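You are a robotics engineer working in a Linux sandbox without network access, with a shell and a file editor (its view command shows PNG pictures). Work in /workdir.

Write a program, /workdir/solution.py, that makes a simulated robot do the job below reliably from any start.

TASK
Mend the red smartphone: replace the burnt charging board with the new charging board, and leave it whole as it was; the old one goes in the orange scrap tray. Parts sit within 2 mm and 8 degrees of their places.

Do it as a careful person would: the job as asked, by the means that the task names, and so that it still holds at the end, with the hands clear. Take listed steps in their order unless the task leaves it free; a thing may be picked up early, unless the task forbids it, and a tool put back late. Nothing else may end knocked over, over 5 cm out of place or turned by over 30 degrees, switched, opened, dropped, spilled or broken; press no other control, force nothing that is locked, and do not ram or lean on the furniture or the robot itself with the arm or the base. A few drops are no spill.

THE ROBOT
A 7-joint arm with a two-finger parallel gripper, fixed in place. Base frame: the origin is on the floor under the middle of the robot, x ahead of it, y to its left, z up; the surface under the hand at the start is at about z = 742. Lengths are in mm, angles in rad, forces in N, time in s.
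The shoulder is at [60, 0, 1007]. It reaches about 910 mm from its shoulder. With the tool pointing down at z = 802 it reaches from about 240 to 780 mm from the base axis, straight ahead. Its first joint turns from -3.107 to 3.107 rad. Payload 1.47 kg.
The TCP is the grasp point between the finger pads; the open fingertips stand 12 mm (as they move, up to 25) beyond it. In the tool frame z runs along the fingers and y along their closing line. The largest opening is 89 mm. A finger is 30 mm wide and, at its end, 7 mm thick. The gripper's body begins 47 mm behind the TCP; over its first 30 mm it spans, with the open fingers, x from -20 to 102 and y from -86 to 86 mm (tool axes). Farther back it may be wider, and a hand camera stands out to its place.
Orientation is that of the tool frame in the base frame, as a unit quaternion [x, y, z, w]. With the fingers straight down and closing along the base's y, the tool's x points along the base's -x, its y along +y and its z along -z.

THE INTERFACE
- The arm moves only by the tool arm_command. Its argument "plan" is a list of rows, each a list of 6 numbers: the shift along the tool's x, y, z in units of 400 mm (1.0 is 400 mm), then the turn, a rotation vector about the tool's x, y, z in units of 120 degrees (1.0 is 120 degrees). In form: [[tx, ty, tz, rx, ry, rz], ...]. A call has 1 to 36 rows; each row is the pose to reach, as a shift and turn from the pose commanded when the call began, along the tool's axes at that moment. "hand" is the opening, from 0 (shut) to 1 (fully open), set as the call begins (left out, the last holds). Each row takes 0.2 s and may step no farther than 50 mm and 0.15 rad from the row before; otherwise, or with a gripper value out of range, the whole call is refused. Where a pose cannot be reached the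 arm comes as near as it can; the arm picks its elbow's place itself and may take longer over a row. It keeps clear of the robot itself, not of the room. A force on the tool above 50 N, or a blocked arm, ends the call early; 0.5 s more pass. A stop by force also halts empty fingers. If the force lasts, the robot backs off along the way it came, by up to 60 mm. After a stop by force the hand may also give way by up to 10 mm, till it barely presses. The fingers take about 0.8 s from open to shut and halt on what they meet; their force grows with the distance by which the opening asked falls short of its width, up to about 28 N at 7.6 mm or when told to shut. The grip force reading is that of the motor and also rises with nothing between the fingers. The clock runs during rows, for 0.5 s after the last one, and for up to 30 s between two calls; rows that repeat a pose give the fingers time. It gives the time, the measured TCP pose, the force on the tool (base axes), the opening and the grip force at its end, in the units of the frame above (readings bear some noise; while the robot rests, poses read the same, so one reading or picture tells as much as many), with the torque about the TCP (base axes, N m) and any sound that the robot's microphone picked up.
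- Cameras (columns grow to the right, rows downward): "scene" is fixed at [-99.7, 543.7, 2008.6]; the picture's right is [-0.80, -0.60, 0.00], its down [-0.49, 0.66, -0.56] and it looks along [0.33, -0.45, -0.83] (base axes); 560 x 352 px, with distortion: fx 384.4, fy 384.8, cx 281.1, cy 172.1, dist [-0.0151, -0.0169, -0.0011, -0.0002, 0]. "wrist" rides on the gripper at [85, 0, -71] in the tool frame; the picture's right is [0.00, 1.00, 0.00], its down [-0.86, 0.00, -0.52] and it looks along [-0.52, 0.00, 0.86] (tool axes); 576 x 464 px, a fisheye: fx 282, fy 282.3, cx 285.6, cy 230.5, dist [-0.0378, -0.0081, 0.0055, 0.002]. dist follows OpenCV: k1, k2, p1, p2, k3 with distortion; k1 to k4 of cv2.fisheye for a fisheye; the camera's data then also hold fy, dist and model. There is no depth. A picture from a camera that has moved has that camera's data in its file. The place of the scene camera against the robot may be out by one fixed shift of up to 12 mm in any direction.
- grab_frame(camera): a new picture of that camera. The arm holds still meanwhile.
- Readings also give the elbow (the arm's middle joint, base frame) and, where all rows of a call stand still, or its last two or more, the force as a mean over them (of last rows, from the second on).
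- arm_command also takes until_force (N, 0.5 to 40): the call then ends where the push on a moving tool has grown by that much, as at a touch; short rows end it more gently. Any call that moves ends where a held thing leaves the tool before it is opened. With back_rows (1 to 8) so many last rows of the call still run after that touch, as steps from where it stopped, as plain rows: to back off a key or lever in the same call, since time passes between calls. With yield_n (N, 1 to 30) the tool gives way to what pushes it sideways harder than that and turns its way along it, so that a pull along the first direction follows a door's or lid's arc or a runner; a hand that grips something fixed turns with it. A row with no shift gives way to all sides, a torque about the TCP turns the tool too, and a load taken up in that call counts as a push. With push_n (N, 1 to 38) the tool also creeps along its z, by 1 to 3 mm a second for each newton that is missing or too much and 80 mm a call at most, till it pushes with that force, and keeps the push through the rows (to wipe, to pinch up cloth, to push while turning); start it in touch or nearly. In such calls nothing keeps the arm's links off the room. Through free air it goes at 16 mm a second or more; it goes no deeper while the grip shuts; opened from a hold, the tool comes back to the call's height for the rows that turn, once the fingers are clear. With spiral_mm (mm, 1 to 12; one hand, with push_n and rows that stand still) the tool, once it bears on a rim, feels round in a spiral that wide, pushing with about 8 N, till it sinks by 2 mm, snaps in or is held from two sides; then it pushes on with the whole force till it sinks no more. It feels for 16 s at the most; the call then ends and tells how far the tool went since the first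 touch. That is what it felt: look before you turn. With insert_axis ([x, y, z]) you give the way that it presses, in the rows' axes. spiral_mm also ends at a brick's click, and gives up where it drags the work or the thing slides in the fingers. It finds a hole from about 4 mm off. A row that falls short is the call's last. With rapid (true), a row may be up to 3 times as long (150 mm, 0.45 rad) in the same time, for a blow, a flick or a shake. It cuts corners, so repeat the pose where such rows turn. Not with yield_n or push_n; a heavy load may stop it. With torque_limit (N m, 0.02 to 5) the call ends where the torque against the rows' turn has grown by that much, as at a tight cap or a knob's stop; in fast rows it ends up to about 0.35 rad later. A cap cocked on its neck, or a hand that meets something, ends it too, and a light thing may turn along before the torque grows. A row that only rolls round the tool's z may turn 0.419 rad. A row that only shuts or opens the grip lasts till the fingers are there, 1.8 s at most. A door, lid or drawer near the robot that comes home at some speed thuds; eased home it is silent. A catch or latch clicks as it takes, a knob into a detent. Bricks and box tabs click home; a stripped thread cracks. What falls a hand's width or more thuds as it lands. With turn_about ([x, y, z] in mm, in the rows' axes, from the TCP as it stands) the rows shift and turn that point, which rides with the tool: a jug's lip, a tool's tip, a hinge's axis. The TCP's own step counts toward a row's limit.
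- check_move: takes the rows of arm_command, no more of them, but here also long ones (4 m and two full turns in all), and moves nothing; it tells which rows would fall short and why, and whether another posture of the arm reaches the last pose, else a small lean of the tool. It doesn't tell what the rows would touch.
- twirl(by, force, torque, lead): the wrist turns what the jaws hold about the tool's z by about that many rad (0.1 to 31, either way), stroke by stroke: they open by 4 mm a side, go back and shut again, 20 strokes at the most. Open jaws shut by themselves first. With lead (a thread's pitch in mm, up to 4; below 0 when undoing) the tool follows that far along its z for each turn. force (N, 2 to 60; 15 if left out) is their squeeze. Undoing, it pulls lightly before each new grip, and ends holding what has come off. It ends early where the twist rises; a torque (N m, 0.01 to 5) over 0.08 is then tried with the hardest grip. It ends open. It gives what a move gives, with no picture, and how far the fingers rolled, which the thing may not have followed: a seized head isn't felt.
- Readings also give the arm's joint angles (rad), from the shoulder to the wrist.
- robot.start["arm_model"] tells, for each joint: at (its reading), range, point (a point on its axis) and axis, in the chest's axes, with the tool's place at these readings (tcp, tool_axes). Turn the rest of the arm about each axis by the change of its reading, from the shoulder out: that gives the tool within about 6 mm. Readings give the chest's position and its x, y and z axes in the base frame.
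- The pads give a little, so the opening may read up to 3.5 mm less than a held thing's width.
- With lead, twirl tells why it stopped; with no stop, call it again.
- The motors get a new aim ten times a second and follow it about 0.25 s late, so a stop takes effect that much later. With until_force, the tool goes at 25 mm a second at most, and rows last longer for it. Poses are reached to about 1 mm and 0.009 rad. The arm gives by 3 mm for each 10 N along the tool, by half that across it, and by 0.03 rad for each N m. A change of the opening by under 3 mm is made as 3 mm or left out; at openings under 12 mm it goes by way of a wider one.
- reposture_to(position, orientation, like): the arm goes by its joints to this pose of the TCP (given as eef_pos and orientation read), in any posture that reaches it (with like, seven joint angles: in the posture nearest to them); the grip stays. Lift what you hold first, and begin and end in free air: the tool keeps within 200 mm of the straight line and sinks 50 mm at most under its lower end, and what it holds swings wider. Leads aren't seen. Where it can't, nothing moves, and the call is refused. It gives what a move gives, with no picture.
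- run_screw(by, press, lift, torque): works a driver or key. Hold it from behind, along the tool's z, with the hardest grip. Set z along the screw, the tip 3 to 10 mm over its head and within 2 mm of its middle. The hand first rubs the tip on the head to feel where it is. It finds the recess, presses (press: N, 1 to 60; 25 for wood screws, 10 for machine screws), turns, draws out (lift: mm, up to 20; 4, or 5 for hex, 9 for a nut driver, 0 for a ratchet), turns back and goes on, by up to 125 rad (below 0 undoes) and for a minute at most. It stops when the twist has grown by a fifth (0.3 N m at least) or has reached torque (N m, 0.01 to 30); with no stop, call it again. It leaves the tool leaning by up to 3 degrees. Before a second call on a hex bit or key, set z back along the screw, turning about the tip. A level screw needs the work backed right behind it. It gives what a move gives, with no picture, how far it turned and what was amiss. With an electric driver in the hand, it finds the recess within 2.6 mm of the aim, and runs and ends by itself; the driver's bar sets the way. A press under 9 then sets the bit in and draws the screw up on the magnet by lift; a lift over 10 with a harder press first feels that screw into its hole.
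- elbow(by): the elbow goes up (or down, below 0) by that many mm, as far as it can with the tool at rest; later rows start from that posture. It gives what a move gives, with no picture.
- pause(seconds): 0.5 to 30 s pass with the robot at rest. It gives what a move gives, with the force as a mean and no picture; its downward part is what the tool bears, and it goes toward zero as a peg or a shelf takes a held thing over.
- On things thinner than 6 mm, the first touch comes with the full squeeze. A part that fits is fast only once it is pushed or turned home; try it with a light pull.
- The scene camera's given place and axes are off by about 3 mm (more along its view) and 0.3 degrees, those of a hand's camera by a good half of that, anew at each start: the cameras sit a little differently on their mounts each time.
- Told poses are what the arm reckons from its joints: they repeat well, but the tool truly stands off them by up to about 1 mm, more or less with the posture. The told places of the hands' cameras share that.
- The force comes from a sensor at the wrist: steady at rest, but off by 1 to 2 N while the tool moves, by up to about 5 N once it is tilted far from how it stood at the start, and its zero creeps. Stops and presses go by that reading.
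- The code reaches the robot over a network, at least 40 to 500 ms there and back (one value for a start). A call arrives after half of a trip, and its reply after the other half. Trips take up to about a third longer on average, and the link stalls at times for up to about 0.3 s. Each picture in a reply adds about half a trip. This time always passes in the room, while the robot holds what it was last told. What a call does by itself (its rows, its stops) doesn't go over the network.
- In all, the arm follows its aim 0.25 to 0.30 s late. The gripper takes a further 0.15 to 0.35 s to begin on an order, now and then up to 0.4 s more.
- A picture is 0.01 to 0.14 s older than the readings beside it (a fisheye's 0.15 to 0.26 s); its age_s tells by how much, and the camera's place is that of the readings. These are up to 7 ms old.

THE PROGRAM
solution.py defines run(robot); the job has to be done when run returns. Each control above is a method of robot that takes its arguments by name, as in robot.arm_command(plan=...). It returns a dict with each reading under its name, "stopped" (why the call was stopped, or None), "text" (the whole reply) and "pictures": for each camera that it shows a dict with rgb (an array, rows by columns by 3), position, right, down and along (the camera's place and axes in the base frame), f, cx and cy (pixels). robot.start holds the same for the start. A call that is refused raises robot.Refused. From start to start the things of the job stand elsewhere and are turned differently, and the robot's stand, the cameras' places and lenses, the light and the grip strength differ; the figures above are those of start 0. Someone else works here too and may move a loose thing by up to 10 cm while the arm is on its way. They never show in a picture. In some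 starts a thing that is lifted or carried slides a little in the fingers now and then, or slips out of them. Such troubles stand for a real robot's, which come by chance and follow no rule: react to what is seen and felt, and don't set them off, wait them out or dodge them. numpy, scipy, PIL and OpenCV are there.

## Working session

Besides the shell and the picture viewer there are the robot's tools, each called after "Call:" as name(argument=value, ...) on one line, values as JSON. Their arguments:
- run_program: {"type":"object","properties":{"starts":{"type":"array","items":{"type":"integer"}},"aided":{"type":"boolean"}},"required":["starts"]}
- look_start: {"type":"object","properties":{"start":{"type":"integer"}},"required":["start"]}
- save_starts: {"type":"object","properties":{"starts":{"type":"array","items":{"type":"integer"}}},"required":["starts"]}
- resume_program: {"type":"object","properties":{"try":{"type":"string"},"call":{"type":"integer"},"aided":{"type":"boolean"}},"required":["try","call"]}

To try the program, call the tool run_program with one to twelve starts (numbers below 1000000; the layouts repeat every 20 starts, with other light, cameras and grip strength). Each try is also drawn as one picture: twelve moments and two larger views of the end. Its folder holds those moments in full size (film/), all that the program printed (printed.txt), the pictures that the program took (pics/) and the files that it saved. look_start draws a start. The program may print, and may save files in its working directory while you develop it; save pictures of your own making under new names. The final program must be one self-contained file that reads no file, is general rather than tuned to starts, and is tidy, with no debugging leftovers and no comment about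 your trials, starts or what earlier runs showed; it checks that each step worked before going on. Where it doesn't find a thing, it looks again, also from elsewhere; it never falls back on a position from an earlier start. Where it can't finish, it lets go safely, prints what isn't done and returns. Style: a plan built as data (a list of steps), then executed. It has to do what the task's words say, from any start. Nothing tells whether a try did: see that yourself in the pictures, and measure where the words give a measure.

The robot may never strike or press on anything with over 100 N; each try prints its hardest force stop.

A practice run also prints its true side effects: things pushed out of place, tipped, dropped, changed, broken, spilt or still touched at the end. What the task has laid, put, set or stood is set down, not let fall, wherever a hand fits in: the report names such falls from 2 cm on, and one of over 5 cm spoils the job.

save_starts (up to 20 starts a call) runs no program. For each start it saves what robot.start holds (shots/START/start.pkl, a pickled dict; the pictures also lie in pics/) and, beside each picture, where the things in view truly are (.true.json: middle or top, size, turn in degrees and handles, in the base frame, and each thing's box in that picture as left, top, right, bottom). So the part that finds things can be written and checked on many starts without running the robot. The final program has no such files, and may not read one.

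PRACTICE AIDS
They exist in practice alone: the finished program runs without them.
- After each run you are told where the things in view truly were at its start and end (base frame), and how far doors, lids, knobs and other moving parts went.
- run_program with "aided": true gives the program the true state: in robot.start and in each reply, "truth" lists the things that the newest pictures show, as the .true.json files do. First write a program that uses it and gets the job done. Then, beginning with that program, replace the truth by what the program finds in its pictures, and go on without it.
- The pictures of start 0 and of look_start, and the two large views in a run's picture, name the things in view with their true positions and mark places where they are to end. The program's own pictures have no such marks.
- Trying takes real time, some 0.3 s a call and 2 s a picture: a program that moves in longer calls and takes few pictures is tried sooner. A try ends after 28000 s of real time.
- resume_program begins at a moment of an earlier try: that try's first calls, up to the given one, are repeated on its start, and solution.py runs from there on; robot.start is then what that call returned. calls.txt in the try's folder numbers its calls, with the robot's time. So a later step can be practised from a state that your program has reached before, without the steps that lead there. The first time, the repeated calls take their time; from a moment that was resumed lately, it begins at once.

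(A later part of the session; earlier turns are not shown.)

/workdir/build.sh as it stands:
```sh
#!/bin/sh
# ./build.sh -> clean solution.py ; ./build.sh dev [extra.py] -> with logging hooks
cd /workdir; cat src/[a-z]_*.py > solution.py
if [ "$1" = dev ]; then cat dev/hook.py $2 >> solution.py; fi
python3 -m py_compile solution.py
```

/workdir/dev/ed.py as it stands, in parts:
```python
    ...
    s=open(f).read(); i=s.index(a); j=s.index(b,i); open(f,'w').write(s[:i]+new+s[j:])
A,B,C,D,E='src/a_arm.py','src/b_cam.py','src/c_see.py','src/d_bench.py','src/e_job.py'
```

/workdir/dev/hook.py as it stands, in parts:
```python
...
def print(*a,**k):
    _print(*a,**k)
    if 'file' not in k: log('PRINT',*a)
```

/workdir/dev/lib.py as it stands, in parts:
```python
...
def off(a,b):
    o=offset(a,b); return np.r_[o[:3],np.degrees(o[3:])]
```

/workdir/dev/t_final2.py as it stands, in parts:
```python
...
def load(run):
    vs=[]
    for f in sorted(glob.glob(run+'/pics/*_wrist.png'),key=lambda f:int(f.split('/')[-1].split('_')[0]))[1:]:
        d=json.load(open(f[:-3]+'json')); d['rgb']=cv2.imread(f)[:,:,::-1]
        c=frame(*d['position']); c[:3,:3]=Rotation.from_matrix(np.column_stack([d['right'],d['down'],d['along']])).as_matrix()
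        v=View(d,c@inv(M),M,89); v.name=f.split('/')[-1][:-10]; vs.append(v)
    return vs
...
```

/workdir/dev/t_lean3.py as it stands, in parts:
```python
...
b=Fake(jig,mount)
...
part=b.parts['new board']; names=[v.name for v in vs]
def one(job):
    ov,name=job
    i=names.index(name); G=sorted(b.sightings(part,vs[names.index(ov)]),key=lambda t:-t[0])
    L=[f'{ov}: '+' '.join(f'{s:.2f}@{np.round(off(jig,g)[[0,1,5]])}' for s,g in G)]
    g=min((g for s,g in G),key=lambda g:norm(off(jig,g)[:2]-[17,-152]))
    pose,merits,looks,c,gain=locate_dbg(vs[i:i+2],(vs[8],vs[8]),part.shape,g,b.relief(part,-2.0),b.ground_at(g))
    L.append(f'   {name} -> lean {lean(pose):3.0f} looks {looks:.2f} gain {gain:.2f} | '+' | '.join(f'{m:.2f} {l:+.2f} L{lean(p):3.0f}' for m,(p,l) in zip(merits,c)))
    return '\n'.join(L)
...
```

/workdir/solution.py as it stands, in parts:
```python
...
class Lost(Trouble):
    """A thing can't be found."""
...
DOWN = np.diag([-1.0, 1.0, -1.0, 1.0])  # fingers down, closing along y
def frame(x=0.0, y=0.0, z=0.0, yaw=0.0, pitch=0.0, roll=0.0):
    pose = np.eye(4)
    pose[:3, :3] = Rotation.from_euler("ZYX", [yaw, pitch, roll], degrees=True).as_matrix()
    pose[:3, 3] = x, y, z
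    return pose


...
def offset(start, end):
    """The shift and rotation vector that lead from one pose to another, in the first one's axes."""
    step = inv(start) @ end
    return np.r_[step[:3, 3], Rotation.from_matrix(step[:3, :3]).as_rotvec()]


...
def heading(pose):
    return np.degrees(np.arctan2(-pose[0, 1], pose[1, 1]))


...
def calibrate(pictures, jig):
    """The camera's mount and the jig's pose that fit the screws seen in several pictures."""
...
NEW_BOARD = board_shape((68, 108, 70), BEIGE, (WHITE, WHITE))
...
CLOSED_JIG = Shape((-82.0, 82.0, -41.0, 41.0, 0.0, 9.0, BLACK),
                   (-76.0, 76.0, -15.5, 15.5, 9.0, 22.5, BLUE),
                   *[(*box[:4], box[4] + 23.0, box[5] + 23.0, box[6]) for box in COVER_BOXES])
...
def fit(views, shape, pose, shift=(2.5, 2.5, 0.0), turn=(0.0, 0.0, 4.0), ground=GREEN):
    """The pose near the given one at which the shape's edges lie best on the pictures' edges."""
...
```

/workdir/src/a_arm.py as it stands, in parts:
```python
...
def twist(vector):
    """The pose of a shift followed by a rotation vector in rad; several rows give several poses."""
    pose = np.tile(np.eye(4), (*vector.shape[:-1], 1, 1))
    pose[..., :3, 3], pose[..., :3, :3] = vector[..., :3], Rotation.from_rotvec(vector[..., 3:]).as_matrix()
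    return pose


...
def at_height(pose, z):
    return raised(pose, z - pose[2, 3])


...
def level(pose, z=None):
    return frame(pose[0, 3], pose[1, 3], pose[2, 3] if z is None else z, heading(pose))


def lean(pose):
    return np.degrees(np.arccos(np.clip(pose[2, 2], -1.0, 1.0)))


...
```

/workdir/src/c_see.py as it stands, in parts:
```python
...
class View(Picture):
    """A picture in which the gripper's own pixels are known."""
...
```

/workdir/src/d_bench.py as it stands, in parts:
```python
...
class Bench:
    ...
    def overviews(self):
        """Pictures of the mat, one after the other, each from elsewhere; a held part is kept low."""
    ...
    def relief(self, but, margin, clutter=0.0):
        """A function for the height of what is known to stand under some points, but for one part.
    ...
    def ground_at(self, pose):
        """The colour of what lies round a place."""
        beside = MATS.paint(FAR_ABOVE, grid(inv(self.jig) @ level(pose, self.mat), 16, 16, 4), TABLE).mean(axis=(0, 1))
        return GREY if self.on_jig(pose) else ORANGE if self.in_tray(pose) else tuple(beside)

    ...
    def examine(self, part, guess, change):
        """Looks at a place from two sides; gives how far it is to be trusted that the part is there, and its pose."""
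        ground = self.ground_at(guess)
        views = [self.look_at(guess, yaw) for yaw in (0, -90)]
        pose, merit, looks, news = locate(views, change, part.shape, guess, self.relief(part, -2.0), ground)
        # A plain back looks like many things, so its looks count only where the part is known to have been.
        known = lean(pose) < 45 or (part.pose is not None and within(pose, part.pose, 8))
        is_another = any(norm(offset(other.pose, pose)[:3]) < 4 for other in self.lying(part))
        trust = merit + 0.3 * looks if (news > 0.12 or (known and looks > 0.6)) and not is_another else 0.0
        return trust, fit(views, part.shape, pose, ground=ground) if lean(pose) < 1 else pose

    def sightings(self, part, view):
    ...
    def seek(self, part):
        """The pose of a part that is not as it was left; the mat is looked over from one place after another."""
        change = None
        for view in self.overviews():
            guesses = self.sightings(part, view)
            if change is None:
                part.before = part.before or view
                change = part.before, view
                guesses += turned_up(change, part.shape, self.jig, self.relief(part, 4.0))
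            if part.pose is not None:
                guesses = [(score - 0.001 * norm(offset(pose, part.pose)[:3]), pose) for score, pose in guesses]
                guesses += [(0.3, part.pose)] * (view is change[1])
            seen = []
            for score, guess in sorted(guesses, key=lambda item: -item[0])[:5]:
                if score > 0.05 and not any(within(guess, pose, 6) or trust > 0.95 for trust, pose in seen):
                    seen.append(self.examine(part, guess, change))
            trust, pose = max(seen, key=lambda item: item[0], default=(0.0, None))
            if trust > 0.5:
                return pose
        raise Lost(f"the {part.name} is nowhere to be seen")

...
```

```bash
cd /workdir/dev && cat > t_pose.py <<'EOF'
exec(open('t_final2.py').read().split("if __name__")[0])
for run in sorted(glob.glob('../runs/045_*')):
    D=[]
    for f in sorted(glob.glob(run+'/exam*.pkl')):
        d=pickle.load(open(f,'rb'))
        for data,tool,mount in d['views'][:3]:
            c=frame(*data['position']); c[:3,:3]=Rotation.from_matrix(np.column_stack([data['right'],data['down'],data['along']])).as_matrix()
            e=(tool@M); D.append(np.r_[c[:3,3]-e[:3,3],off(e,c)[3:]])
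    D=np.array(D); print(run[-3:],'mean',D.mean(0),'max dev',abs(D-np.median(D,0)).max(0),'mount',off(M,mount))
d=pickle.load(open('../runs/045_start439/exam00.pkl','rb')); print(d['views'][0][0].keys(), d['views'][0][0]['rgb'].dtype, d['width'])
for run in ('044_start439','045_start439'):
    vs=load('../runs/'+run)
    print(run); 
    for v in vs[:11]: print('  ',v.name,np.round(v.tool[:3,3],1),round(heading(v.tool@DOWN),1),v.data.get('age_s'))
    mount,jig=calibrate(vs[2:8],fit(vs[2:8],CLOSED_JIG,frame(570,350,740.14),(5,5,0),(0,0,4))); print(off(M,mount),jig[:3,3])
EOF
python3 t_pose.py; sed -n 141,283p ../solution.py; sed -n 330,384p ../solution.py
```

```text
439 mean [-0.75  0.17 -0.13 -0.22 -0.04 -0.02] max dev [0.19 0.32 0.26 0.12 0.18 0.12] mount [-1.61  1.47  0.77 -0.06  0.16 -0.45]
459 mean [ 0.43  0.47  0.02 -0.11 -0.07 -0.04] max dev [0.51 0.35 0.52 0.17 0.12 0.05] mount [ 1.04  2.04 -2.25  0.1  -0.05 -0.08]
479 mean [-0.7  -0.01 -0.01 -0.12 -0.02  0.02] max dev [0.34 0.37 0.25 0.1  0.06 0.08] mount [ 0.4   1.39 -3.57 -0.14 -0.24  0.05]
499 mean [ 0.46  0.48 -0.15 -0.14  0.01 -0.05] max dev [0.22 0.5  0.58 0.06 0.03 0.07] mount [-1.02  1.55 -0.02 -0.25  0.07 -0.14]
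519 mean [-0.14 -0.83  0.09 -0.2   0.04 -0.07] max dev [0.46 0.49 0.51 0.07 0.17 0.09] mount [ 1.03  1.22  3.84  0.05 -0.1   0.11]
539 mean [-0.73  0.37  0.27 -0.09 -0.1   0.03] max dev [0.43 0.43 0.47 0.07 0.16 0.1 ] mount [ 0.55  0.12  2.18 -0.27 -0.02 -0.08]
dict_keys(['position', 'right', 'down', 'along', 'f', 'cx', 'cy', 'fy', 'dist', 'model', 'age_s', 'rgb']) uint8 88.7
044_start439
   004 [ 438.6  339.7 1012.1] -0.1 0.163
   006 [511.9 349.9 932.7] -10.0 0.184
   015 [494.7 350.  808.5] -0.3 0.182
   017 [554.7 349.6 848.4] -0.2 0.177
   020 [514.2 350.1 810.2] -89.8 0.176
   022 [554.2 330.4 848.8] -90.2 0.181
   025 [534.5 350.3 848. ] 179.8 0.19
   029 [514.5 350.1 806.1] 0.1 0.19
   031 [527.9 369.8 966. ] -10.0 0.163
   034 [621.8 196.1 815.9] -0.0 0.172
   036 [586.  161.1 815.9] -90.0 0.164
[-1.54  1.8   0.66  0.2   0.23 -0.36] [568.07 349.72 740.14]
045_start439
   004 [ 438.6  339.7 1012.1] -0.1 0.177
   006 [511.7 349.9 933. ] -10.1 0.177
   015 [494.7 350.  808. ] -0.1 0.185
   017 [553.7 349.8 848. ] -0.1 0.171
   020 [514.1 349.6 809.8] -90.1 0.169
   022 [554.6 330.3 847.8] -90.0 0.175
   024 [534.6 349.9 848.7] 179.9 0.173
   028 [515.1 349.8 806.3] -0.0 0.186
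   031 [527.7 369.6 965.6] -9.6 0.168
   034 [620.5 197.8 815.8] 0.0 0.191
   036 [584.8 162.6 815.6] -90.1 0.169
[-1.94  1.21  0.79 -0.08  0.32 -0.47] [567.89 349.69 740.14]
def told_pose(reply):
    pose = frame(*reply["eef_pos"])
    pose[:3, :3] = Rotation.from_quat(reply["orientation"]).as_matrix()
    return pose


class Arm:
    """Moves to absolute poses, keeping track of the commanded pose that rows are relative to."""

    def __init__(self, robot):
        self.robot = robot
        self.sounds = ""
        self.load = None  # the width of what the fingers hold
        self._read(robot.start)
        self.aim = self.pose

    def _read(self, reply):
        self.pose = told_pose(reply)
        self.force = np.array(reply.get("mean force", reply["ft_force"]), float)
        self.width = reply["width"]
        self.stopped = reply["stopped"] or ""
        self.touched = "as was asked" in self.stopped
        self.sounds += " ".join(line for line in reply["text"].split("\n") if "heard" in line)

    def _call(self, control, **arguments):
        try:
            self._read(control(**arguments))
        except self.robot.Refused as refusal:
            raise Trouble(f"a move was refused: {refusal}")

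    @property
    def latched(self):
        """Whether the last that was heard of a catch is that it took."""
        return self.sounds.rfind("snap") > self.sounds.rfind("pop")

    @property
    def lowest(self):
        """The height of the fingertips' lowest corner."""
        return carry(self.pose, [(x, 0, finger_reach(self.width)) for x in (-15, 15)])[:, 2].min()

    def _path(self, goals, step):
        """Poses no farther apart than a row allows; the heading keeps within the wrist's range."""
        path, here = [], self.aim
        for goal in goals:
            turn = wrist_turn(goal) + bearing(goal) - wrist_turn(here) - bearing(here)
            lean = offset(frame(yaw=turn) @ here, goal)[3:]
            shift = goal[:3, 3] - here[:3, 3]
            count = int(max(norm(shift) / step, (abs(np.radians(turn)) + norm(lean)) / 0.14)) + 1
            for share in np.arange(1, count + 1) / count:
                pose = frame(yaw=share * turn) @ here @ twist(np.r_[0, 0, 0, share * lean])
                pose[:3, 3] = here[:3, 3] + share * shift
                path.append(pose)
            here = goal
        return path

    def _send(self, path, **options):
        start = self.aim
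        scale = [400.0] * 3 + [np.radians(120.0)] * 3
        self._call(self.robot.arm_command, plan=[(offset(start, pose) / scale).tolist() for pose in path], **options)
        self.aim = self.pose if self.stopped else path[-1]
        if self.touched:
            way = offset(start, path[-1])
            self.aim = start @ twist(way * (offset(start, self.pose)[:3] @ way[:3]) / (way[:3] @ way[:3]))
        if self.load is not None and ("left the tool" in self.stopped or self.width < self.load - 2.5):
            self.load = None
            raise Dropped("it slipped out of the fingers")
        if self.stopped and not self.touched and "left the tool" not in self.stopped:
            raise Trouble("the arm was stopped by something in its way")

    def drive(self, *goals, step=1.5, rest=0, **options):
        """Takes the aim through the poses in straight lines; the tool may bear on something meanwhile."""
        path = self._path(goals, step)
        path += path[-1:] * rest
        while path:
            turned = [abs(wrist_turn(pose) - wrist_turn(self.aim)) for pose in path[:36]]
            count = int(np.sum(np.maximum.accumulate(turned) < 120))
            self._send(path[:count], **options)
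            if self.touched:
                return
            path = self._path(goals[-1:], step) if self.stopped else path[count:]

    def move(self, *goals, step=40.0, rest=0, opening=None):
        """Goes through the poses in free air, and sets the reckoned aim right by where the tool arrives."""
        options = {} if opening is None else {"hand": min(opening / FULL_OPENING, 1.0)}
        for _ in range(2):
            self.drive(*goals, step=step, rest=rest, **options)
            error = offset(self.aim, self.pose)
            if norm(error[:3]) < 3.0 + norm(self.force) and norm(error[3:]) < 0.05:
                if norm(self.force) < 2.5:
                    self.aim = self.aim @ twist(error * (0.25 if norm(error[:3]) < 1.3 else 1.0))
                return
            if norm(self.force) > 8:
                raise Trouble("something is in the hand's way")
            self.aim, goals = self.pose, goals[-1:]
        raise Trouble("a pose is out of reach")

    def settle(self, goal, sideways=0.5, upright=0.3):
        """Goes to a pose, and hops up and back until it has landed close to it."""
        self.move(goal, step=4)
        for _ in range(5):
            miss = self.pose[:3, 3] - goal[:3, 3]
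            if norm(miss[:2]) < sideways and abs(miss[2]) < upright:
                return
            self.move(raised(goal, 2.0), goal)

    def touch(self, depth, along_fingers=False):
        """Sinks by that much at most, until it bears lightly on something; tells whether it does."""
        idle, goal = self.force[2], self.aim @ frame(z=depth) if along_fingers else raised(self.aim, -depth)
        for _ in range(12):
            if self.aim[2, 3] < goal[2, 3] + 0.5:
                break
            self.drive(goal, until_force=2.5)
            if self.touched:
                self.drive(pressing(self.aim, 1.6), rest=2)
                if self.force[2] - idle > 1.3 or self.pose[2, 3] - self.aim[2, 3] > 1.1:
                    return True
        return False

    def lower(self, depth):
        """Sinks briskly by that much, unless it bumps into something."""
        if depth > 0:
            self.drive(raised(self.aim, -depth), step=4, until_force=5)

    def slide(self, goal):
        """Goes across to a pose, bearing lightly all the way on what is under it."""
        self.drive(goal, step=max(2.0, norm(offset(self.aim, goal)[:3]) / 30), rest=2, push_n=3)
        self.aim = self.pose

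    def ease(self):
        """Stays where it is and all but stops pushing."""
        self.drive(raised(self.pose, -0.4), step=3, rest=1)

    def jaws(self, opening):
        self.load = None
        self._send([self.aim] * 6, hand=float(np.clip(opening / FULL_OPENING, 0.0, 1.0)))

    def reposture(self, goal):
        turn = Rotation.from_matrix(goal[:3, :3]).as_quat()
        self._call(self.robot.reposture_to, position=goal[:3, 3].tolist(), orientation=turn.tolist(), like=POSTURE)
        self.aim = self.pose


# ---------------------------------------------------------------- pictures
def find_screw(picture, place, radius):
    """The pixel of a bright screw head near that place, or None."""
    cell = 0.2
    points = grid(frame(*place), 11, 11, cell)
    bright = cv2.GaussianBlur(picture.sample(picture.rgb, points).min(axis=2), (0, 0), 1)
    high, low = bright[30:-30, 30:-30].max(), np.percentile(bright, 40)
    if high < 1.5 * low + 15:
        return None
    count, labels, stats, _ = cv2.connectedComponentsWithStats(np.uint8(bright > (high + low) / 2))
    for label in range(1, count):
        sides = stats[label, 2:4] * cell
        middle = points[labels == label].mean(axis=0)
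        is_round = np.all(abs(sides - 2 * radius) < 1.2) and stats[label, 4] * cell ** 2 > 0.62 * sides.prod()
        if is_round and norm(middle - place) < 6:
            return picture.project(middle)
    return None


def calibrate(pictures, jig):
    """The camera's mount and the jig's pose that fit the screws seen in several pictures."""
    told = pictures[0].mount

    def apply(values):
        for picture in pictures:
            picture.mount = told @ twist(values[:6])
        return jig @ frame(values[6], values[7], 0.0, values[8])

    def residuals(values, sights):
        pose = apply(values)
        misses = [picture.project(carry(pose, screw)) - pixel for picture, screw, pixel in sights]
        return np.concatenate(misses + [values[:3] * 0.15, values[3:6] * 80.0])

    values = np.zeros(9)
    for _ in range(3):
        pose = apply(values)
        sights = [(picture, screw, find_screw(picture, carry(pose, screw), radius))
                  for picture in pictures for screw, radius in SCREWS]
        sights = [sight for sight in sights if sight[2] is not None]
        if len(sights) < 4:
            break
        values = least_squares(residuals, values, args=(sights,), loss="soft_l1", f_scale=0.4,
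                               x_scale=[1, 1, 1, 0.01, 0.01, 0.01, 1, 1, 1]).x
    if len(sights) < 2 * len(pictures) or np.median(abs(residuals(values, sights))) > 0.7:
        raise Trouble("the jig's screws are not where they should be")
    return told @ twist(values[:6]), apply(values)


# ---------------------------------------------------------------- what things look like

GREEN, GREY, BLACK = (70, 125, 85), (135, 130, 122), (45, 44, 44)
WHITE, BEIGE, SLATE = (185, 180, 172), (165, 145, 115), (75, 78, 82)
RED, ORANGE, BLUE, PRINT = (135, 48, 56), (185, 105, 40), (45, 85, 140), (105, 102, 97)
BROWN, TABLE = (145, 119, 90), (172, 168, 155)
FAR_ABOVE = np.array([0.01, 0.01, 1e4])
```

```bash
cd /workdir/dev && cat > t_lean4.py <<'EOF'
exec(open('t_lean3.py').read().split("def one(job)")[0])
import copy
def one(job):
    name,k=job; i=names.index(name); rnd=np.random.default_rng(k)
    m=mount@twist(rnd.normal(size=6)*[.4,.4,.4,.003,.003,.003]); V=[]
    for v in (vs[i],vs[i+1],vs[8]):
        V.append(View(v.data,frame(.75,-.17,.13)@v.tool@twist(rnd.normal(size=6)*[.2,.2,.2,.0015,.0015,.0015]),m,88.7))
    g=at_height(level(vs[i].tool@DOWN)@frame(-35+rnd.normal(),rnd.normal()),jig[2,3])
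    pose,merits,looks,c,gain=locate_dbg(V[:2],(V[2],V[2]),part.shape,g,b.relief(part,-2.0),b.ground_at(g))
    return f'{name} {"ok " if looks>.6 and lean(pose)<45 else "REJ"} lean {lean(pose):3.0f} looks {looks:.2f} gain {gain:.2f} | '+' | '.join(f'{m:.2f} {l:+.2f} L{lean(p):3.0f}' for m,(p,l) in list(zip(merits,c))[::3]+[list(zip(merits,c))[4]])
for r in Pool(2).imap(one,[(n,k) for k in range(14) for n in ('034','062','105')]): print(r,flush=True)
EOF
time python3 t_lean4.py
```

```text
[568.07 349.72 740.14]
034 ok  lean  15 looks 0.67 gain 0.33 | 0.49 +0.53 L  0 | 0.53 +0.67 L 15 | 0.53 +0.72 L 20
062 ok  lean  14 looks 0.67 gain 0.28 | 0.45 +0.54 L  0 | 0.49 +0.67 L 14 | 0.48 +0.67 L 18
105 REJ lean   1 looks 0.60 gain 0.22 | 0.42 +0.50 L  0 | 0.45 +0.60 L  1 | 0.45 +0.61 L  2
034 ok  lean  10 looks 0.60 gain 0.43 | 0.41 +0.45 L  0 | 0.53 +0.60 L 10 | 0.53 +0.61 L 10
062 REJ lean  11 looks 0.60 gain 0.37 | 0.38 +0.47 L  0 | 0.50 +0.60 L 11 | 0.50 +0.60 L 11
105 ok  lean  11 looks 0.60 gain 0.52 | 0.33 +0.41 L  0 | 0.47 +0.60 L 11 | 0.47 +0.60 L 11
034 ok  lean  11 looks 0.62 gain 0.44 | 0.40 +0.44 L  0 | 0.49 +0.62 L 11 | 0.48 +0.60 L  9
062 ok  lean  19 looks 0.64 gain 0.48 | 0.38 +0.42 L  0 | 0.44 +0.64 L 19 | 0.44 +0.63 L 20
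105 ok  lean  14 looks 0.62 gain 0.52 | 0.35 +0.39 L  0 | 0.42 +0.61 L 14 | 0.42 +0.62 L 14
034 ok  lean  12 looks 0.69 gain 0.19 | 0.51 +0.61 L  0 | 0.55 +0.69 L 11 | 0.55 +0.69 L 12
062 ok  lean  11 looks 0.69 gain 0.17 | 0.48 +0.62 L  0 | 0.51 +0.69 L 11 | 0.50 +0.69 L 11
105 ok  lean  12 looks 0.69 gain 0.23 | 0.45 +0.58 L  0 | 0.47 +0.69 L 12 | 0.47 +0.68 L 12
034 ok  lean  17 looks 0.65 gain 0.32 | 0.39 +0.54 L  0 | 0.49 +0.65 L 17 | 0.49 +0.65 L 17
062 ok  lean  17 looks 0.67 gain 0.23 | 0.44 +0.59 L  0 | 0.52 +0.67 L 17 | 0.52 +0.71 L 12
105 ok  lean  20 looks 0.73 gain 0.43 | 0.42 +0.56 L  0 | 0.52 +0.73 L 20 | 0.51 +0.73 L 19
034 ok  lean  12 looks 0.69 gain 0.19 | 0.50 +0.62 L  0 | 0.57 +0.68 L 12 | 0.57 +0.69 L 12
062 ok  lean  20 looks 0.73 gain 0.26 | 0.45 +0.62 L  0 | 0.51 +0.73 L 18 | 0.52 +0.73 L 20
105 ok  lean  21 looks 0.73 gain 0.33 | 0.42 +0.60 L  0 | 0.47 +0.69 L 11 | 0.49 +0.73 L 21
034 ok  lean  17 looks 0.65 gain 0.53 | 0.35 +0.45 L  0 | 0.48 +0.64 L 14 | 0.48 +0.65 L 17
062 ok  lean  18 looks 0.62 gain 0.51 | 0.32 +0.45 L  0 | 0.48 +0.64 L 18 | 0.48 +0.62 L 18
105 REJ lean  14 looks 0.60 gain 0.55 | 0.29 +0.40 L  0 | 0.45 +0.60 L 14 | 0.44 +0.59 L 14
034 ok  lean  14 looks 0.62 gain 0.32 | 0.46 +0.50 L  0 | 0.54 +0.62 L 14 | 0.54 +0.60 L 13
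062 REJ lean   0 looks 0.53 gain 0.12 | 0.53 +0.53 L  0 | 0.57 +0.59 L  6 | 0.57 +0.58 L  5
105 REJ lean  10 looks 0.55 gain 0.18 | 0.45 +0.50 L  0 | 0.52 +0.57 L  5 | 0.52 +0.55 L 10
034 ok  lean  11 looks 0.66 gain 0.27 | 0.41 +0.56 L  0 | 0.48 +0.66 L 10 | 0.48 +0.66 L 11
062 ok  lean  10 looks 0.69 gain 0.18 | 0.45 +0.62 L  0 | 0.49 +0.69 L 10 | 0.49 +0.69 L 10
105 ok  lean  10 looks 0.70 gain 0.28 | 0.42 +0.60 L  0 | 0.49 +0.70 L 11 | 0.50 +0.70 L 10
034 ok  lean  11 looks 0.66 gain 0.23 | 0.49 +0.58 L  0 | 0.55 +0.70 L 13 | 0.55 +0.66 L 11
062 ok  lean  21 looks 0.72 gain 0.36 | 0.45 +0.57 L  0 | 0.50 +0.72 L 21 | 0.48 +0.68 L 11
105 ok  lean  22 looks 0.72 gain 0.43 | 0.42 +0.54 L  0 | 0.48 +0.72 L 21 | 0.48 +0.72 L 22
034 ok  lean  12 looks 0.69 gain 0.23 | 0.50 +0.61 L  0 | 0.56 +0.69 L 12 | 0.56 +0.69 L 12
062 ok  lean  11 looks 0.71 gain 0.26 | 0.51 +0.60 L  0 | 0.56 +0.71 L 11 | 0.56 +0.71 L 11
105 ok  lean  12 looks 0.71 gain 0.30 | 0.49 +0.59 L  0 | 0.54 +0.71 L 12 | 0.49 +0.61 L 14
034 ok  lean  14 looks 0.69 gain 0.43 | 0.50 +0.50 L  0 | 0.54 +0.69 L 14 | 0.51 +0.54 L 14
062 ok  lean  11 looks 0.68 gain 0.34 | 0.51 +0.52 L  0 | 0.53 +0.68 L 11 | 0.53 +0.70 L 12
105 ok  lean  13 looks 0.68 gain 0.42 | 0.47 +0.49 L  0 | 0.49 +0.69 L 13 | 0.50 +0.68 L 13
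034 ok  lean  12 looks 0.68 gain 0.41 | 0.44 +0.53 L  0 | 0.54 +0.68 L 12 | 0.54 +0.68 L 11
062 ok  lean  19 looks 0.67 gain 0.35 | 0.40 +0.55 L  0 | 0.50 +0.67 L 19 | 0.50 +0.67 L 18
105 ok  lean  17 looks 0.71 gain 0.53 | 0.36 +0.50 L  0 | 0.46 +0.63 L 10 | 0.46 +0.71 L 17
034 ok  lean  16 looks 0.63 gain 0.25 | 0.39 +0.56 L  0 | 0.48 +0.63 L 16 | 0.48 +0.63 L 16
062 REJ lean  14 looks 0.57 gain 0.16 | 0.35 +0.54 L  0 | 0.45 +0.57 L 14 | 0.45 +0.57 L 14
105 REJ lean  15 looks 0.57 gain 0.25 | 0.31 +0.51 L  0 | 0.44 +0.57 L 15 | 0.42 +0.58 L 12
real	3m50.190s
user	7m20.737s
sys	0m8.766s
```

```bash
cd /workdir && sed -n 1108,1345p solution.py
```

```text
LEAST_HOLD = 2.3  # the rounded fingertips squeeze out what they overlap by less than this


@dataclass
class Grip:
    tool: np.ndarray
    span: float
    opening: float  # of the fingers on their way down
    depth: float  # by which the fingers overlap the part
    merit: float


def tool_for(pose, grip, span):
    """The TCP's pose at which the shut fingers hold a part in that grip."""
    return pose @ grip @ DOWN @ frame(z=-finger_reach(span))


def shut_on(bench, part, pose, span, slack=1.5):
    """Shuts the fingers with their full squeeze, and tells whether they hold something of the part's width."""
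    arm = bench.arm
    arm.jaws(span - 9)
    if abs(arm.width - span) > slack:
        return False
    part.held, part.seated, arm.load = inv(arm.pose) @ pose, False, arm.width
    return True


def let_go(bench, part):
    arm = bench.arm
    part.pose, part.held = arm.pose @ part.held, None
    arm.jaws(arm.width + 7)
    arm.drive(raised(arm.aim, 12), step=4)


def take_out(bench, part):
    """Grips a part in the phone just above the fences round it, and draws it off its catch."""
    arm = bench.arm
    part.pose = level(part.pose, bench.mat + part.seat[2, 3])
    tool = tool_for(part.pose, part.grip, part.span)
    bench.travel(tool, opening=part.span + 8)
    arm.move(raised(tool, 8))
    rise = 0.0
    for _ in range(3):
        arm.settle(raised(tool, rise))
        if shut_on(bench, part, part.pose, part.span):
            part.square, part.spot = False, None
            arm.drive(raised(arm.aim, 18), step=1.5 if part.snaps else 3)
            return
        rise += 0.6 if arm.width > part.span else -0.5  # they met the fence, or they passed over the part
        arm.jaws(part.span + 8)
    raise Trouble("the fingers find no hold on it")


def lies_flat(bench, part):
    return part.pose[2, 3] < bench.mat + TRAY_FLOOR + 0.3 and lean(part.pose) < 1


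def stances(part):
    """Frames in a part's middle for fingers that close across it, upright or leaning as it does, and their misfits."""
    axes, middle = part.pose[:3, :3].T, (part.pose @ part.shape.middle)[:3, 3]
    for index, across in enumerate(axes):
        along = min(np.delete(axes, index, axis=0), key=lambda axis: abs(axis[2]))
        flat = np.cross((0, 0, 1), along)
        flat *= np.copysign(1 / norm(flat), flat @ across)
        for share in (0.0, 0.4, 0.7, 1.0) if abs(across[2]) > 0.1 else (1.0,):
            x, y, rise = flat + share * (across - flat)
            stance = frame(*middle, np.degrees(np.arctan2(-x, y)), roll=np.degrees(np.arctan2(rise, np.hypot(x, y))))
            if abs(across[2]) < 0.75 and lean(stance) < 32:
                for pitch in (0, -10, 10):
                    yield stance @ frame(pitch=pitch), 2 * norm(stance[:3, 1] - across) + 0.1 * abs(pitch)


def finger_points(span, opening):
    """Points under and behind the fingers on their way from an opening to a span, in the frame of their tips."""
    gap, lift = (opening - span) / 2, finger_reach(span) - finger_reach(opening)
    profile = [(-1, 0), (1.5, 0), (4, 0), (gap + 4, lift), (gap + 6.5, lift + 1), (gap + 11, 12), (gap + 18, 24)]
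    return np.array([(x, side * (span / 2 + y), z) for x in range(-15, 16, 3) for side in (-1, 1) for y, z in profile])


def any_grips(bench, part, clutter):
    """The ways in which the fingers can take a part as it lies; those that reckon with no clutter count for less."""
    floor_at, hull = bench.relief(part, 1.0, clutter), carry(part.pose, part.shape.hull())
    for (stance, misfit), shift in product(stances(part), range(-60, 61, 3)):
        points = carry(inv(stance), hull)
        x, y, z = points[abs(points[:, 0] - shift) < 15].T
        if len(x) == 0 or np.ptp(y) > FULL_OPENING - 10:
            continue
        span = np.ptp(y)
        opening = span + (6 if lean(part.pose) % 179.5 < 0.5 else 9)
        # From the top of its lower flank the fingers go down as far as they are free, but little below the part.
        top = min(z[y < y.min() + 0.7].max(), z[y > y.max() - 0.7].max())
        depths = np.arange(0, top - z.min() + 3, 0.4)
        tips = stance @ frame(shift, y.min() + span / 2, top) @ twist(np.outer(depths, [0, 0, -1, 0, 0, 0]))
        fingers = carry(tips, finger_points(span, opening))
        last = np.cumprod(np.all(fingers[..., 2] > floor_at(fingers) - 0.3, axis=1)).sum() - 1
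        if last < 0 or depths[last] < LEAST_HOLD:
            continue
        tool, depth = bench.either_way(tool_for(tips[last], np.eye(4), span)), depths[last]
        hold = min(depth, 4.4) + 0.2 * min(depth, 8) + 0.12 * min(np.ptp(x), 16)
        flaws = misfit + 0.02 * (abs(shift) + lean(stance)) + 0.5 * (abs(span - part.span) > 1) + 2.5 * (clutter == 0)
        if tool is not None:
            yield Grip(tool, span, opening, depth, hold - flaws)


def feel_down(bench, part, tool, opening, beyond):
    """Advances the fingers to a pose at a part, or a little beyond it; tells whether they touched something."""
    arm = bench.arm
    back = finger_reach(opening) + 5 - carry(inv(tool) @ part.pose, part.shape.corners)[:, 2].min()
    start = tool @ frame(z=-back)
    bench.travel(start, start[2, 3] - bench.mat + 35, opening=opening)
    arm.lower(arm.aim[2, 3] - start[2, 3])
    return arm.touched or arm.touch(back + beyond, along_fingers=True)


def take_squarely(bench, part):
    """Takes a part that lies flat in the grip that its seat needs; tells whether the fingers had room."""
    arm, tool = bench.arm, bench.either_way(tool_for(part.pose, part.grip, part.span))
    if tool is None:
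        return False
    feel_down(bench, part, tool, part.span + 5, part.grip[2, 3] + 3)
    rise = arm.lowest - part.pose[2, 3]
    if rise > 1.2:
        return False
    rise = min(rise, 0.5)  # any higher, the fingers might ride up over the part
    arm.settle(raised(tool, rise))
    if not shut_on(bench, part, raised(part.pose, rise), part.span):
        raise Trouble("the fingers missed it")
    return True


def take_anyhow(bench, part):
    """Tries the best grips that have not failed yet, until the fingers get deep enough; tells whether they did."""
    arm, grips = bench.arm, [*any_grips(bench, part, CLUTTER), *any_grips(bench, part, 0)]

    def promise(grip):
        return grip.merit - sum(max(0.0, 3 - norm(offset(tool, grip.tool)[:3]) / 8)
                                for tool in part.tried if abs(tool[:3, 1] @ grip.tool[:3, 1]) > 0.8)

    for _ in range(4):
        grip = max(grips, key=promise, default=None)
        if grip is None or promise(grip) < 1.8:
            break
        part.tried.append(grip.tool)
        if feel_down(bench, part, grip.tool, grip.opening, 0):
            arm.drive(raised(arm.pose, 0.7 * (finger_reach(grip.span) - finger_reach(grip.opening)) + 0.2))
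        if grip.depth + offset(grip.tool, arm.pose)[2] > LEAST_HOLD:
            if not shut_on(bench, part, part.pose, grip.span, 5.0):
                raise Trouble("the fingers missed it")
            return True
    return False


def draw_clear(bench, part):
    """Slides a part a little way into the open or into reach, under the tips of the shut fingers."""
    arm, floor_at = bench.arm, bench.relief(part, 1.0, CLUTTER)
    hull, middle = carry(part.pose, part.shape.hull()), frame(*(part.pose @ part.shape.middle)[:3, 3])
    around = grid(level(part.pose), *(part.shape.half + 8), 3)

    def unevenness(shift):
        return sum(abs(floor_at(around + share * shift) - hull[:, 2].min()).sum() for share in (0.3, 0.6, 1.0))

    far = overreach(raised(middle @ DOWN, 25)) > -12
    turns = bearing(middle) + (np.arange(140, 221, 20) if far else np.arange(0, 360, 20))
    shift = min((frame(yaw=turn)[:3, 0] * 22 for turn in turns), key=unevenness)
    if bench.in_tray(middle):
        shift = offset(middle, bench.tray)[:3] * [1, 1, 0]
    # Only one end of the fingertips bears on the part, so that they keep off what it lies against.
    way = np.degrees(np.arctan2(shift[1], shift[0]))
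    holds = [frame(yaw=way + turn) @ frame(11 + 0.15 * part.shape.half.min()) for turn in (0, 45, -45, 90)]
    holds += [frame(yaw=bearing(middle) + 180, pitch=25) @ frame(-15)]  # leaning, the hand reaches farther
    for hold in holds:
        top = hull[inside(hull, middle @ hold, (16, 8)), 2].max()
        tool = bench.either_way(tool_for(at_height(middle, top), hold, 0))
        if tool is not None and feel_down(bench, part, tool, 0, 5) and arm.lowest < top + 4:
            arm.slide(frame(*shift) @ arm.aim)
            part.pose = frame(*shift) @ part.pose
            return


def pick_up(bench, part):
    """Takes a loose part from where it was last seen; where the fingers have no room, it is drawn clear instead."""
    square = lies_flat(bench, part) and take_squarely(bench, part)
    if not (square or take_anyhow(bench, part)):
        draw_clear(bench, part)
        raise Trouble("the fingers had no room round it")
    part.square, part.tried = square, []
    bench.arm.drive(raised(bench.arm.aim, 15), step=4)
    if not square:
        bench.travel(level(bench.arm.aim) @ DOWN)


# ---------------------------------------------------------------- setting down

def set_down(bench, part, pose, leeway):
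    """Lowers the held part until it bears and lets go; gives False if it bears too high."""
    arm = bench.arm
    tool = pose @ inv(part.held)
    arm.move(at_height(tool, arm.aim[2, 3]))
    arm.lower(arm.aim[2, 3] - tool[2, 3] - 8)
    arm.touch(arm.aim[2, 3] - tool[2, 3] + 6)
    if arm.pose[2, 3] > tool[2, 3] + leeway:
        return False
    arm.ease()
    let_go(bench, part)
    if lean(part.pose) < 45:
        part.pose = level(part.pose, bench.mat + (TRAY_FLOOR if bench.in_tray(pose) else 0.0))
    return True


def resting_pose(bench, part, place):
    """The pose at which the held part meets a place, with the lean that it has in the hand."""
    now = bench.arm.aim @ part.held
    pose = frame(yaw=heading(place) - heading(now)) @ now
    pose[:3, 3] = place[:3, 3] + (0, 0, pose[2, 3] - carry(pose, part.shape.corners)[:, 2].min())
    return pose


def lay_aside(bench, part, suits=lambda spot: True):
    """Sets the held part down on a bare spot of the mat."""
    def in_reach(spot):
        tool = resting_pose(bench, part, spot) @ inv(part.held)
        return reachable(tool) and bench.clear(tool) and suits(spot)

    for attempt in range(6):
        spot = bench.free_spot(part, in_reach)
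        pose = resting_pose(bench, part, spot)
        bench.travel(pose @ inv(part.held))
        bench.look()
        if bench.has_room(part, spot):
            if set_down(bench, part, pose, 5.0 + 3 * attempt):
                bench.find(part)
                return
            bench.free[norm(bench.cells - spot[:3, 3], axis=-1) < 25] = False
    raise Trouble("it can't be set down")


def scrap(bench, part):
```

```bash
cd /workdir && python3 - <<'EOF'
f='src/d_bench.py'; s=open(f).read()
def sub(a,b):
    global s
    assert s.count(a)==1,a
    s=s.replace(a,b)
sub('''        """Looks at a place from two sides; gives how far it is to be trusted that the part is there, and its pose."""
''','''        """Looks at a place from two sides.

        Gives how far it is to be trusted that the part is there, its pose, and whether the signs of it are plain.
        """
''')
sub('''(known and looks > 0.6)) and not is_another else 0.0
        return trust, fit(views, part.shape, pose, ground=ground) if lean(pose) < 1 else pose
''','''(known and looks > 0.48)) and not is_another else 0.0
        pose = fit(views, part.shape, pose, ground=ground) if lean(pose) < 1 else pose
        return trust, pose, news > 0.12 or looks > 0.6
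''')
sub('''        change = None
        for view in self.overviews():
''','''        change, best = None, (0.0, None)
        for view in self.overviews():
''')
sub('''                    seen.append(self.examine(part, guess, change))
''','''                    trust, pose, plain = self.examine(part, guess, change)
                    seen.append((trust if plain else 0.0, pose))
                    best = max(best, (trust, pose), key=lambda item: item[0])
''')
sub('''                return pose
        raise Lost(f"the {part.name} is nowhere to be seen")
''','''                return pose
        if best[0] > 0.5:  # a part that lies on something else looks less like itself
            return best[1]
        raise Lost(f"the {part.name} is nowhere to be seen")
''')
open(f,'w').write(s)
EOF
./build.sh; diff bak/solution_043.py solution.py; grep -n "examine(\|Lost" solution.py; sed -n '/^def scrap/,/^def swing/p' solution.py
cat > dev/doubt.py <<'EOF'


_locate = locate
def locate(views, pictures, shape, place, floor_at, ground):
    """Test: the leaning new board never looks plainly like itself; in some starts it is also taken for flat."""
    pose, merit, looks, news = _locate(views, pictures, shape, place, floor_at, ground)
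    b = _B[0]
    if shape is NEW_BOARD and lean(pose) < 45 and norm(offset(b.jig @ frame(16, -149), pose)[:3]) < 12:
        looks = min(looks, 0.55)
        if _B[1]:
            pose = level(pose, b.mat)
        print("DOUBT flat" if _B[1] else "DOUBT", np.round(offset(b.jig, pose)[:3], 1), round(lean(pose)), round(merit, 2), round(news, 2))
    return pose, merit, looks, news
_B = []
_Bench = Bench
class Bench(_Bench):
    def __init__(self, robot):
        super().__init__(robot)
        _B[:] = self, int(np.asarray(robot.start["pictures"]["wrist"]["f"]) * 10) % 2
EOF
cat dev/doubt.py >> solution.py; python3 -m py_compile solution.py
```

```text
1057c1057,1060
<         """Looks at a place from two sides; gives how far it is to be trusted that the part is there, and its pose."""
---
>         """Looks at a place from two sides.
> 
>         Gives how far it is to be trusted that the part is there, its pose, and whether the signs of it are plain.
>         """
1064,1065c1067,1069
<         trust = merit + 0.3 * looks if (news > 0.12 or (known and looks > 0.6)) and not is_another else 0.0
<         return trust, fit(views, part.shape, pose, ground=ground) if lean(pose) < 1 else pose
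---
>         trust = merit + 0.3 * looks if (news > 0.12 or (known and looks > 0.48)) and not is_another else 0.0
>         pose = fit(views, part.shape, pose, ground=ground) if lean(pose) < 1 else pose
>         return trust, pose, news > 0.12 or looks > 0.6
1081c1085
<         change = None
---
>         change, best = None, (0.0, None)
1094c1098,1100
<                     seen.append(self.examine(part, guess, change))
---
>                     trust, pose, plain = self.examine(part, guess, change)
>                     seen.append((trust if plain else 0.0, pose))
>                     best = max(best, (trust, pose), key=lambda item: item[0])
1097a1104,1105
>         if best[0] > 0.5:  # a part that lies on something else looks less like itself
>             return best[1]
21:class Lost(Trouble):
978:        raise Lost("the red phone is nowhere to be seen")
1018:        raise Lost("the scrap tray is nowhere to be seen")
1056:    def examine(self, part, guess, change):
1098:                    trust, pose, plain = self.examine(part, guess, change)
1106:        raise Lost(f"the {part.name} is nowhere to be seen")
1577:        except Lost:
def scrap(bench, part):
    """Sets the held part down in the tray; if it can be, in the middle and with the fingers along the tray."""
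    arm = bench.arm
    bench.find_tray()
    tools = (bench.either_way(bench.tray @ frame(shift, 0, 28, 90 + turn) @ DOWN)
             for turn in (0, 20, -20, 45, -45, 70, -70, 90) for shift in (0, -8, 8))
    tool = next((tool for tool in tools if tool is not None), None)
    if tool is None:
        raise Trouble("the tray is out of reach")
    turn = heading(tool) - heading(arm.aim)
    pose = resting_pose(bench, part, frame(*tool[:2, 3], bench.mat + TRAY_FLOOR, heading(arm.aim @ part.held) + turn))
    bench.travel(pose @ inv(part.held))
    if not set_down(bench, part, pose, 10.0):
        raise Trouble("the way into the tray is blocked")
    if not is_scrapped(bench, part):
        raise Trouble("it is not in the tray")


def is_scrapped(bench, part):
    """Looks whether the part lies down in the tray."""
    bench.find_tray()
    bench.find(part)
    corners = carry(part.pose, part.shape.corners)
    return inside(corners, bench.tray, TRAY.half).all() and corners[:, 2].mean() < bench.mat + TRAY_FLOOR + 10


# ---------------------------------------------------------------- turning over

def swing(part, pose):
```

Call:
run_program(starts=[459,479,499,539])

```text
start 459: the program ran to its end; ended at 1252 s after 464 calls; force stops 0; side effects: none; picture: runs/046_start459/film.png
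truly, at the start (base frame, mm): new charging board middle [586.0, 201.0, 750.0], turned -122.0 degrees; battery cover middle [570.0, 350.0, 769.0], turned -90.0 degrees; orange scrap tray top [440.0, 401.0, 746.0], turned 64.0 degrees; yellow plug middle [448.0, 94.0, 748.0], turned 0.0 degrees; black plug middle [496.0, 94.0, 748.0], turned 0.0 degrees; red plug middle [400.0, 94.0, 748.0], turned 0.0 degrees; white plug middle [544.0, 92.0, 746.0], turned 0.0 degrees; scrap tray middle [440.0, 401.0, 752.0], turned 64.0 degrees
truly, at the end (base frame, mm): battery cover middle [570.0, 350.0, 769.0], turned -90.0 degrees; burnt charging board middle [437.0, 400.0, 748.0], turned -116.0 degrees; orange scrap tray top [440.0, 401.0, 746.0], turned 64.0 degrees; scrap tray middle [440.0, 401.0, 752.0], turned 64.0 degrees; yellow plug middle [448.0, 94.0, 748.0], turned 0.0 degrees; red plug middle [400.0, 94.0, 748.0], turned 0.0 degrees; black plug middle [496.0, 94.0, 748.0], turned 0.0 degrees; white plug middle [544.0, 92.0, 746.0], turned 0.0 degrees; leaflet middle [848.0, 395.0, 873.0], turned -97.0 degrees
DOUBT [  17.  -149.2    5.7] 10 0.61 0.0
DOUBT [  16.8 -148.7    7.2] 15 0.59 0.0
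DOUBT [  16.9 -149.     6. ] 10 0.58 0.0
DOUBT [  17.  -149.1    5.8] 10 0.59 0.0
DOUBT [  17.1 -149.1    5.5] 12 0.6 0.0
DOUBT [  17.  -149.3    5.4] 10 0.61 0.0
DOUBT [  17.2 -149.6    5.1] 9 0.63 0.0
DOUBT [  17.1 -149.1    5.3] 10 0.61 0.0
The new board: it has to be taken anew.
The speaker: the fingers missed it.
The phone is whole again with the new charging board, and the burnt one lies in the scrap tray.

start 479: the program ran to its end; ended at 1224 s after 446 calls; force stops 0; side effects: none; picture: runs/046_start479/film.png
truly, at the start (base frame, mm): new charging board middle [586.0, 201.0, 750.0], turned -122.0 degrees; battery cover middle [570.0, 350.0, 769.0], turned -90.0 degrees; orange scrap tray top [440.0, 401.0, 746.0], turned 64.0 degrees; yellow plug middle [448.0, 94.0, 748.0], turned 0.0 degrees; black plug middle [496.0, 94.0, 748.0], turned 0.0 degrees; red plug middle [400.0, 94.0, 748.0], turned 0.0 degrees; white plug middle [544.0, 92.0, 746.0], turned 0.0 degrees
truly, at the end (base frame, mm): battery cover middle [570.0, 350.0, 769.0], turned -90.0 degrees; burnt charging board middle [438.0, 401.0, 748.0], turned -116.0 degrees; orange scrap tray top [440.0, 401.0, 746.0], turned 64.0 degrees; scrap tray middle [440.0, 401.0, 752.0], turned 64.0 degrees; yellow plug middle [448.0, 94.0, 748.0], turned 0.0 degrees; red plug middle [400.0, 94.0, 748.0], turned 0.0 degrees; black plug middle [496.0, 94.0, 748.0], turned 0.0 degrees; white plug middle [544.0, 92.0, 746.0], turned 0.0 degrees; leaflet middle [848.0, 395.0, 873.0], turned -97.0 degrees
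DOUBT [  16.8 -148.2    7.3] 17 0.56 0.0
DOUBT [  16.9 -148.2    8.3] 18 0.56 0.0
DOUBT [  16.7 -148.2    7.9] 17 0.56 0.0
DOUBT [  16.8 -148.2    8.2] 18 0.56 0.0
DOUBT [  16.7 -148.9    5.5] 12 0.55 0.0
DOUBT [  16.8 -148.2    7.5] 19 0.51 0.0
DOUBT [  16.4 -148.2    8.4] 20 0.52 0.0
DOUBT [  16.4 -148.8    5.4] 13 0.54 0.0
DOUBT [  16.5 -148.     8. ] 19 0.54 0.0
The new board: it has to be taken anew.
The phone is whole again with the new charging board, and the burnt one lies in the scrap tray.

start 499: the program ran to its end; ended at 1290 s after 494 calls; force stops 0; side effects: none; picture: runs/046_start499/film.png
truly, at the start (base frame, mm): new charging board middle [586.0, 201.0, 750.0], turned -122.0 degrees; battery cover middle [570.0, 350.0, 769.0], turned -90.0 degrees; orange scrap tray top [440.0, 401.0, 746.0], turned 64.0 degrees; scrap tray middle [440.0, 401.0, 752.0], turned 64.0 degrees; yellow plug middle [448.0, 94.0, 748.0], turned 0.0 degrees; red plug middle [400.0, 94.0, 748.0], turned 0.0 degrees; black plug middle [496.0, 94.0, 748.0], turned 0.0 degrees; white plug middle [544.0, 92.0, 746.0], turned 0.0 degrees
truly, at the end (base frame, mm): battery cover middle [570.0, 350.0, 769.0], turned -90.0 degrees; burnt charging board middle [438.0, 401.0, 748.0], turned -116.0 degrees; orange scrap tray top [440.0, 401.0, 746.0], turned 64.0 degrees; scrap tray middle [440.0, 401.0, 752.0], turned 64.0 degrees; yellow plug middle [448.0, 94.0, 748.0], turned 0.0 degrees; red plug middle [400.0, 94.0, 748.0], turned 0.0 degrees; black plug middle [496.0, 94.0, 748.0], turned 0.0 degrees; white plug middle [544.0, 92.0, 746.0], turned 0.0 degrees; leaflet middle [848.0, 395.0, 873.0], turned -97.0 degrees
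DOUBT [  16.2 -148.4    7.9] 19 0.52 0.0
DOUBT [  15.9 -148.5    7.3] 18 0.53 0.0
DOUBT [  15.8 -148.4    7.5] 19 0.5 0.0
DOUBT [  15.8 -148.3    7.7] 18 0.5 0.0
The battery: it slipped out of the fingers.
DOUBT [  16.2 -149.2    5.8] 11 0.52 0.0
DOUBT [  16.1 -148.4    6.5] 14 0.51 0.0
DOUBT [  16.2 -148.9    6.1] 12 0.51 0.0
DOUBT [  16.  -148.3    7.7] 18 0.5 0.0
The new board: it has to be taken anew.
The new board: it has to be taken anew.
The phone is whole again with the new charging board, and the burnt one lies in the scrap tray.

start 539: the program ran to its end; ended at 1538 s after 542 calls; force stops 0; side effects: none; picture: runs/046_start539/film.png
truly, at the start (base frame, mm): new charging board middle [586.0, 201.0, 750.0], turned -122.0 degrees; battery cover middle [570.0, 350.0, 769.0], turned -90.0 degrees; orange scrap tray top [440.0, 401.0, 746.0], turned 64.0 degrees; yellow plug middle [448.0, 94.0, 748.0], turned 0.0 degrees; black plug middle [496.0, 94.0, 748.0], turned 0.0 degrees; red plug middle [400.0, 94.0, 748.0], turned 0.0 degrees; white plug middle [544.0, 92.0, 746.0], turned 0.0 degrees
truly, at the end (base frame, mm): battery cover middle [570.0, 350.0, 769.0], turned -90.0 degrees; burnt charging board middle [437.0, 401.0, 748.0], turned -116.0 degrees; orange scrap tray top [440.0, 401.0, 746.0], turned 64.0 degrees; scrap tray middle [440.0, 401.0, 752.0], turned 64.0 degrees; yellow plug middle [448.0, 94.0, 748.0], turned 0.0 degrees; red plug middle [400.0, 94.0, 748.0], turned 0.0 degrees; black plug middle [496.0, 94.0, 748.0], turned 0.0 degrees; white plug middle [544.0, 92.0, 746.0], turned 0.0 degrees; leaflet middle [848.0, 395.0, 873.0], turned -97.0 degrees
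DOUBT [  17.2 -149.7    0. ] 0 0.56 0.0
DOUBT [  16.  -148.2    7.4] 16 0.57 0.0
DOUBT [  16.1 -148.5    7.3] 16 0.54 0.0
DOUBT [  17.4 -149.6    0. ] 0 0.55 0.0
The battery: it slipped out of the fingers.
DOUBT [  17. -150.    0.] 0 0.53 0.0
DOUBT [  16.1 -148.3    7.3] 15 0.53 0.0
DOUBT [  16.4 -149.1    5. ] 15 0.54 0.0
DOUBT [  17.  -149.7    0. ] 0 0.55 0.0
The new board: it has to be taken anew.
The new board: it slipped out of the fingers.
The battery cover: it has to be taken anew.
The phone is whole again with the new charging board, and the burnt one lies in the scrap tray.
```

```bash
cd /workdir && ./build.sh && sed -e 's/looks = min(looks, 0.55)/looks = max(looks, 0.65)/' -e 's/_B\[:\] = self, .*/_B[:] = self, 1/' dev/doubt.py >> solution.py && python3 -m py_compile solution.py && tail -20 solution.py
```

```text
        print(f"The hand could not be raised: {trouble}.")


_locate = locate
def locate(views, pictures, shape, place, floor_at, ground):
    """Test: the leaning new board never looks plainly like itself; in some starts it is also taken for flat."""
    pose, merit, looks, news = _locate(views, pictures, shape, place, floor_at, ground)
    b = _B[0]
    if shape is NEW_BOARD and lean(pose) < 45 and norm(offset(b.jig @ frame(16, -149), pose)[:3]) < 12:
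        looks = max(looks, 0.65)
        if _B[1]:
            pose = level(pose, b.mat)
        print("DOUBT flat" if _B[1] else "DOUBT", np.round(offset(b.jig, pose)[:3], 1), round(lean(pose)), round(merit, 2), round(news, 2))
    return pose, merit, looks, news
_B = []
_Bench = Bench
class Bench(_Bench):
    def __init__(self, robot):
        super().__init__(robot)
        _B[:] = self, 1
```

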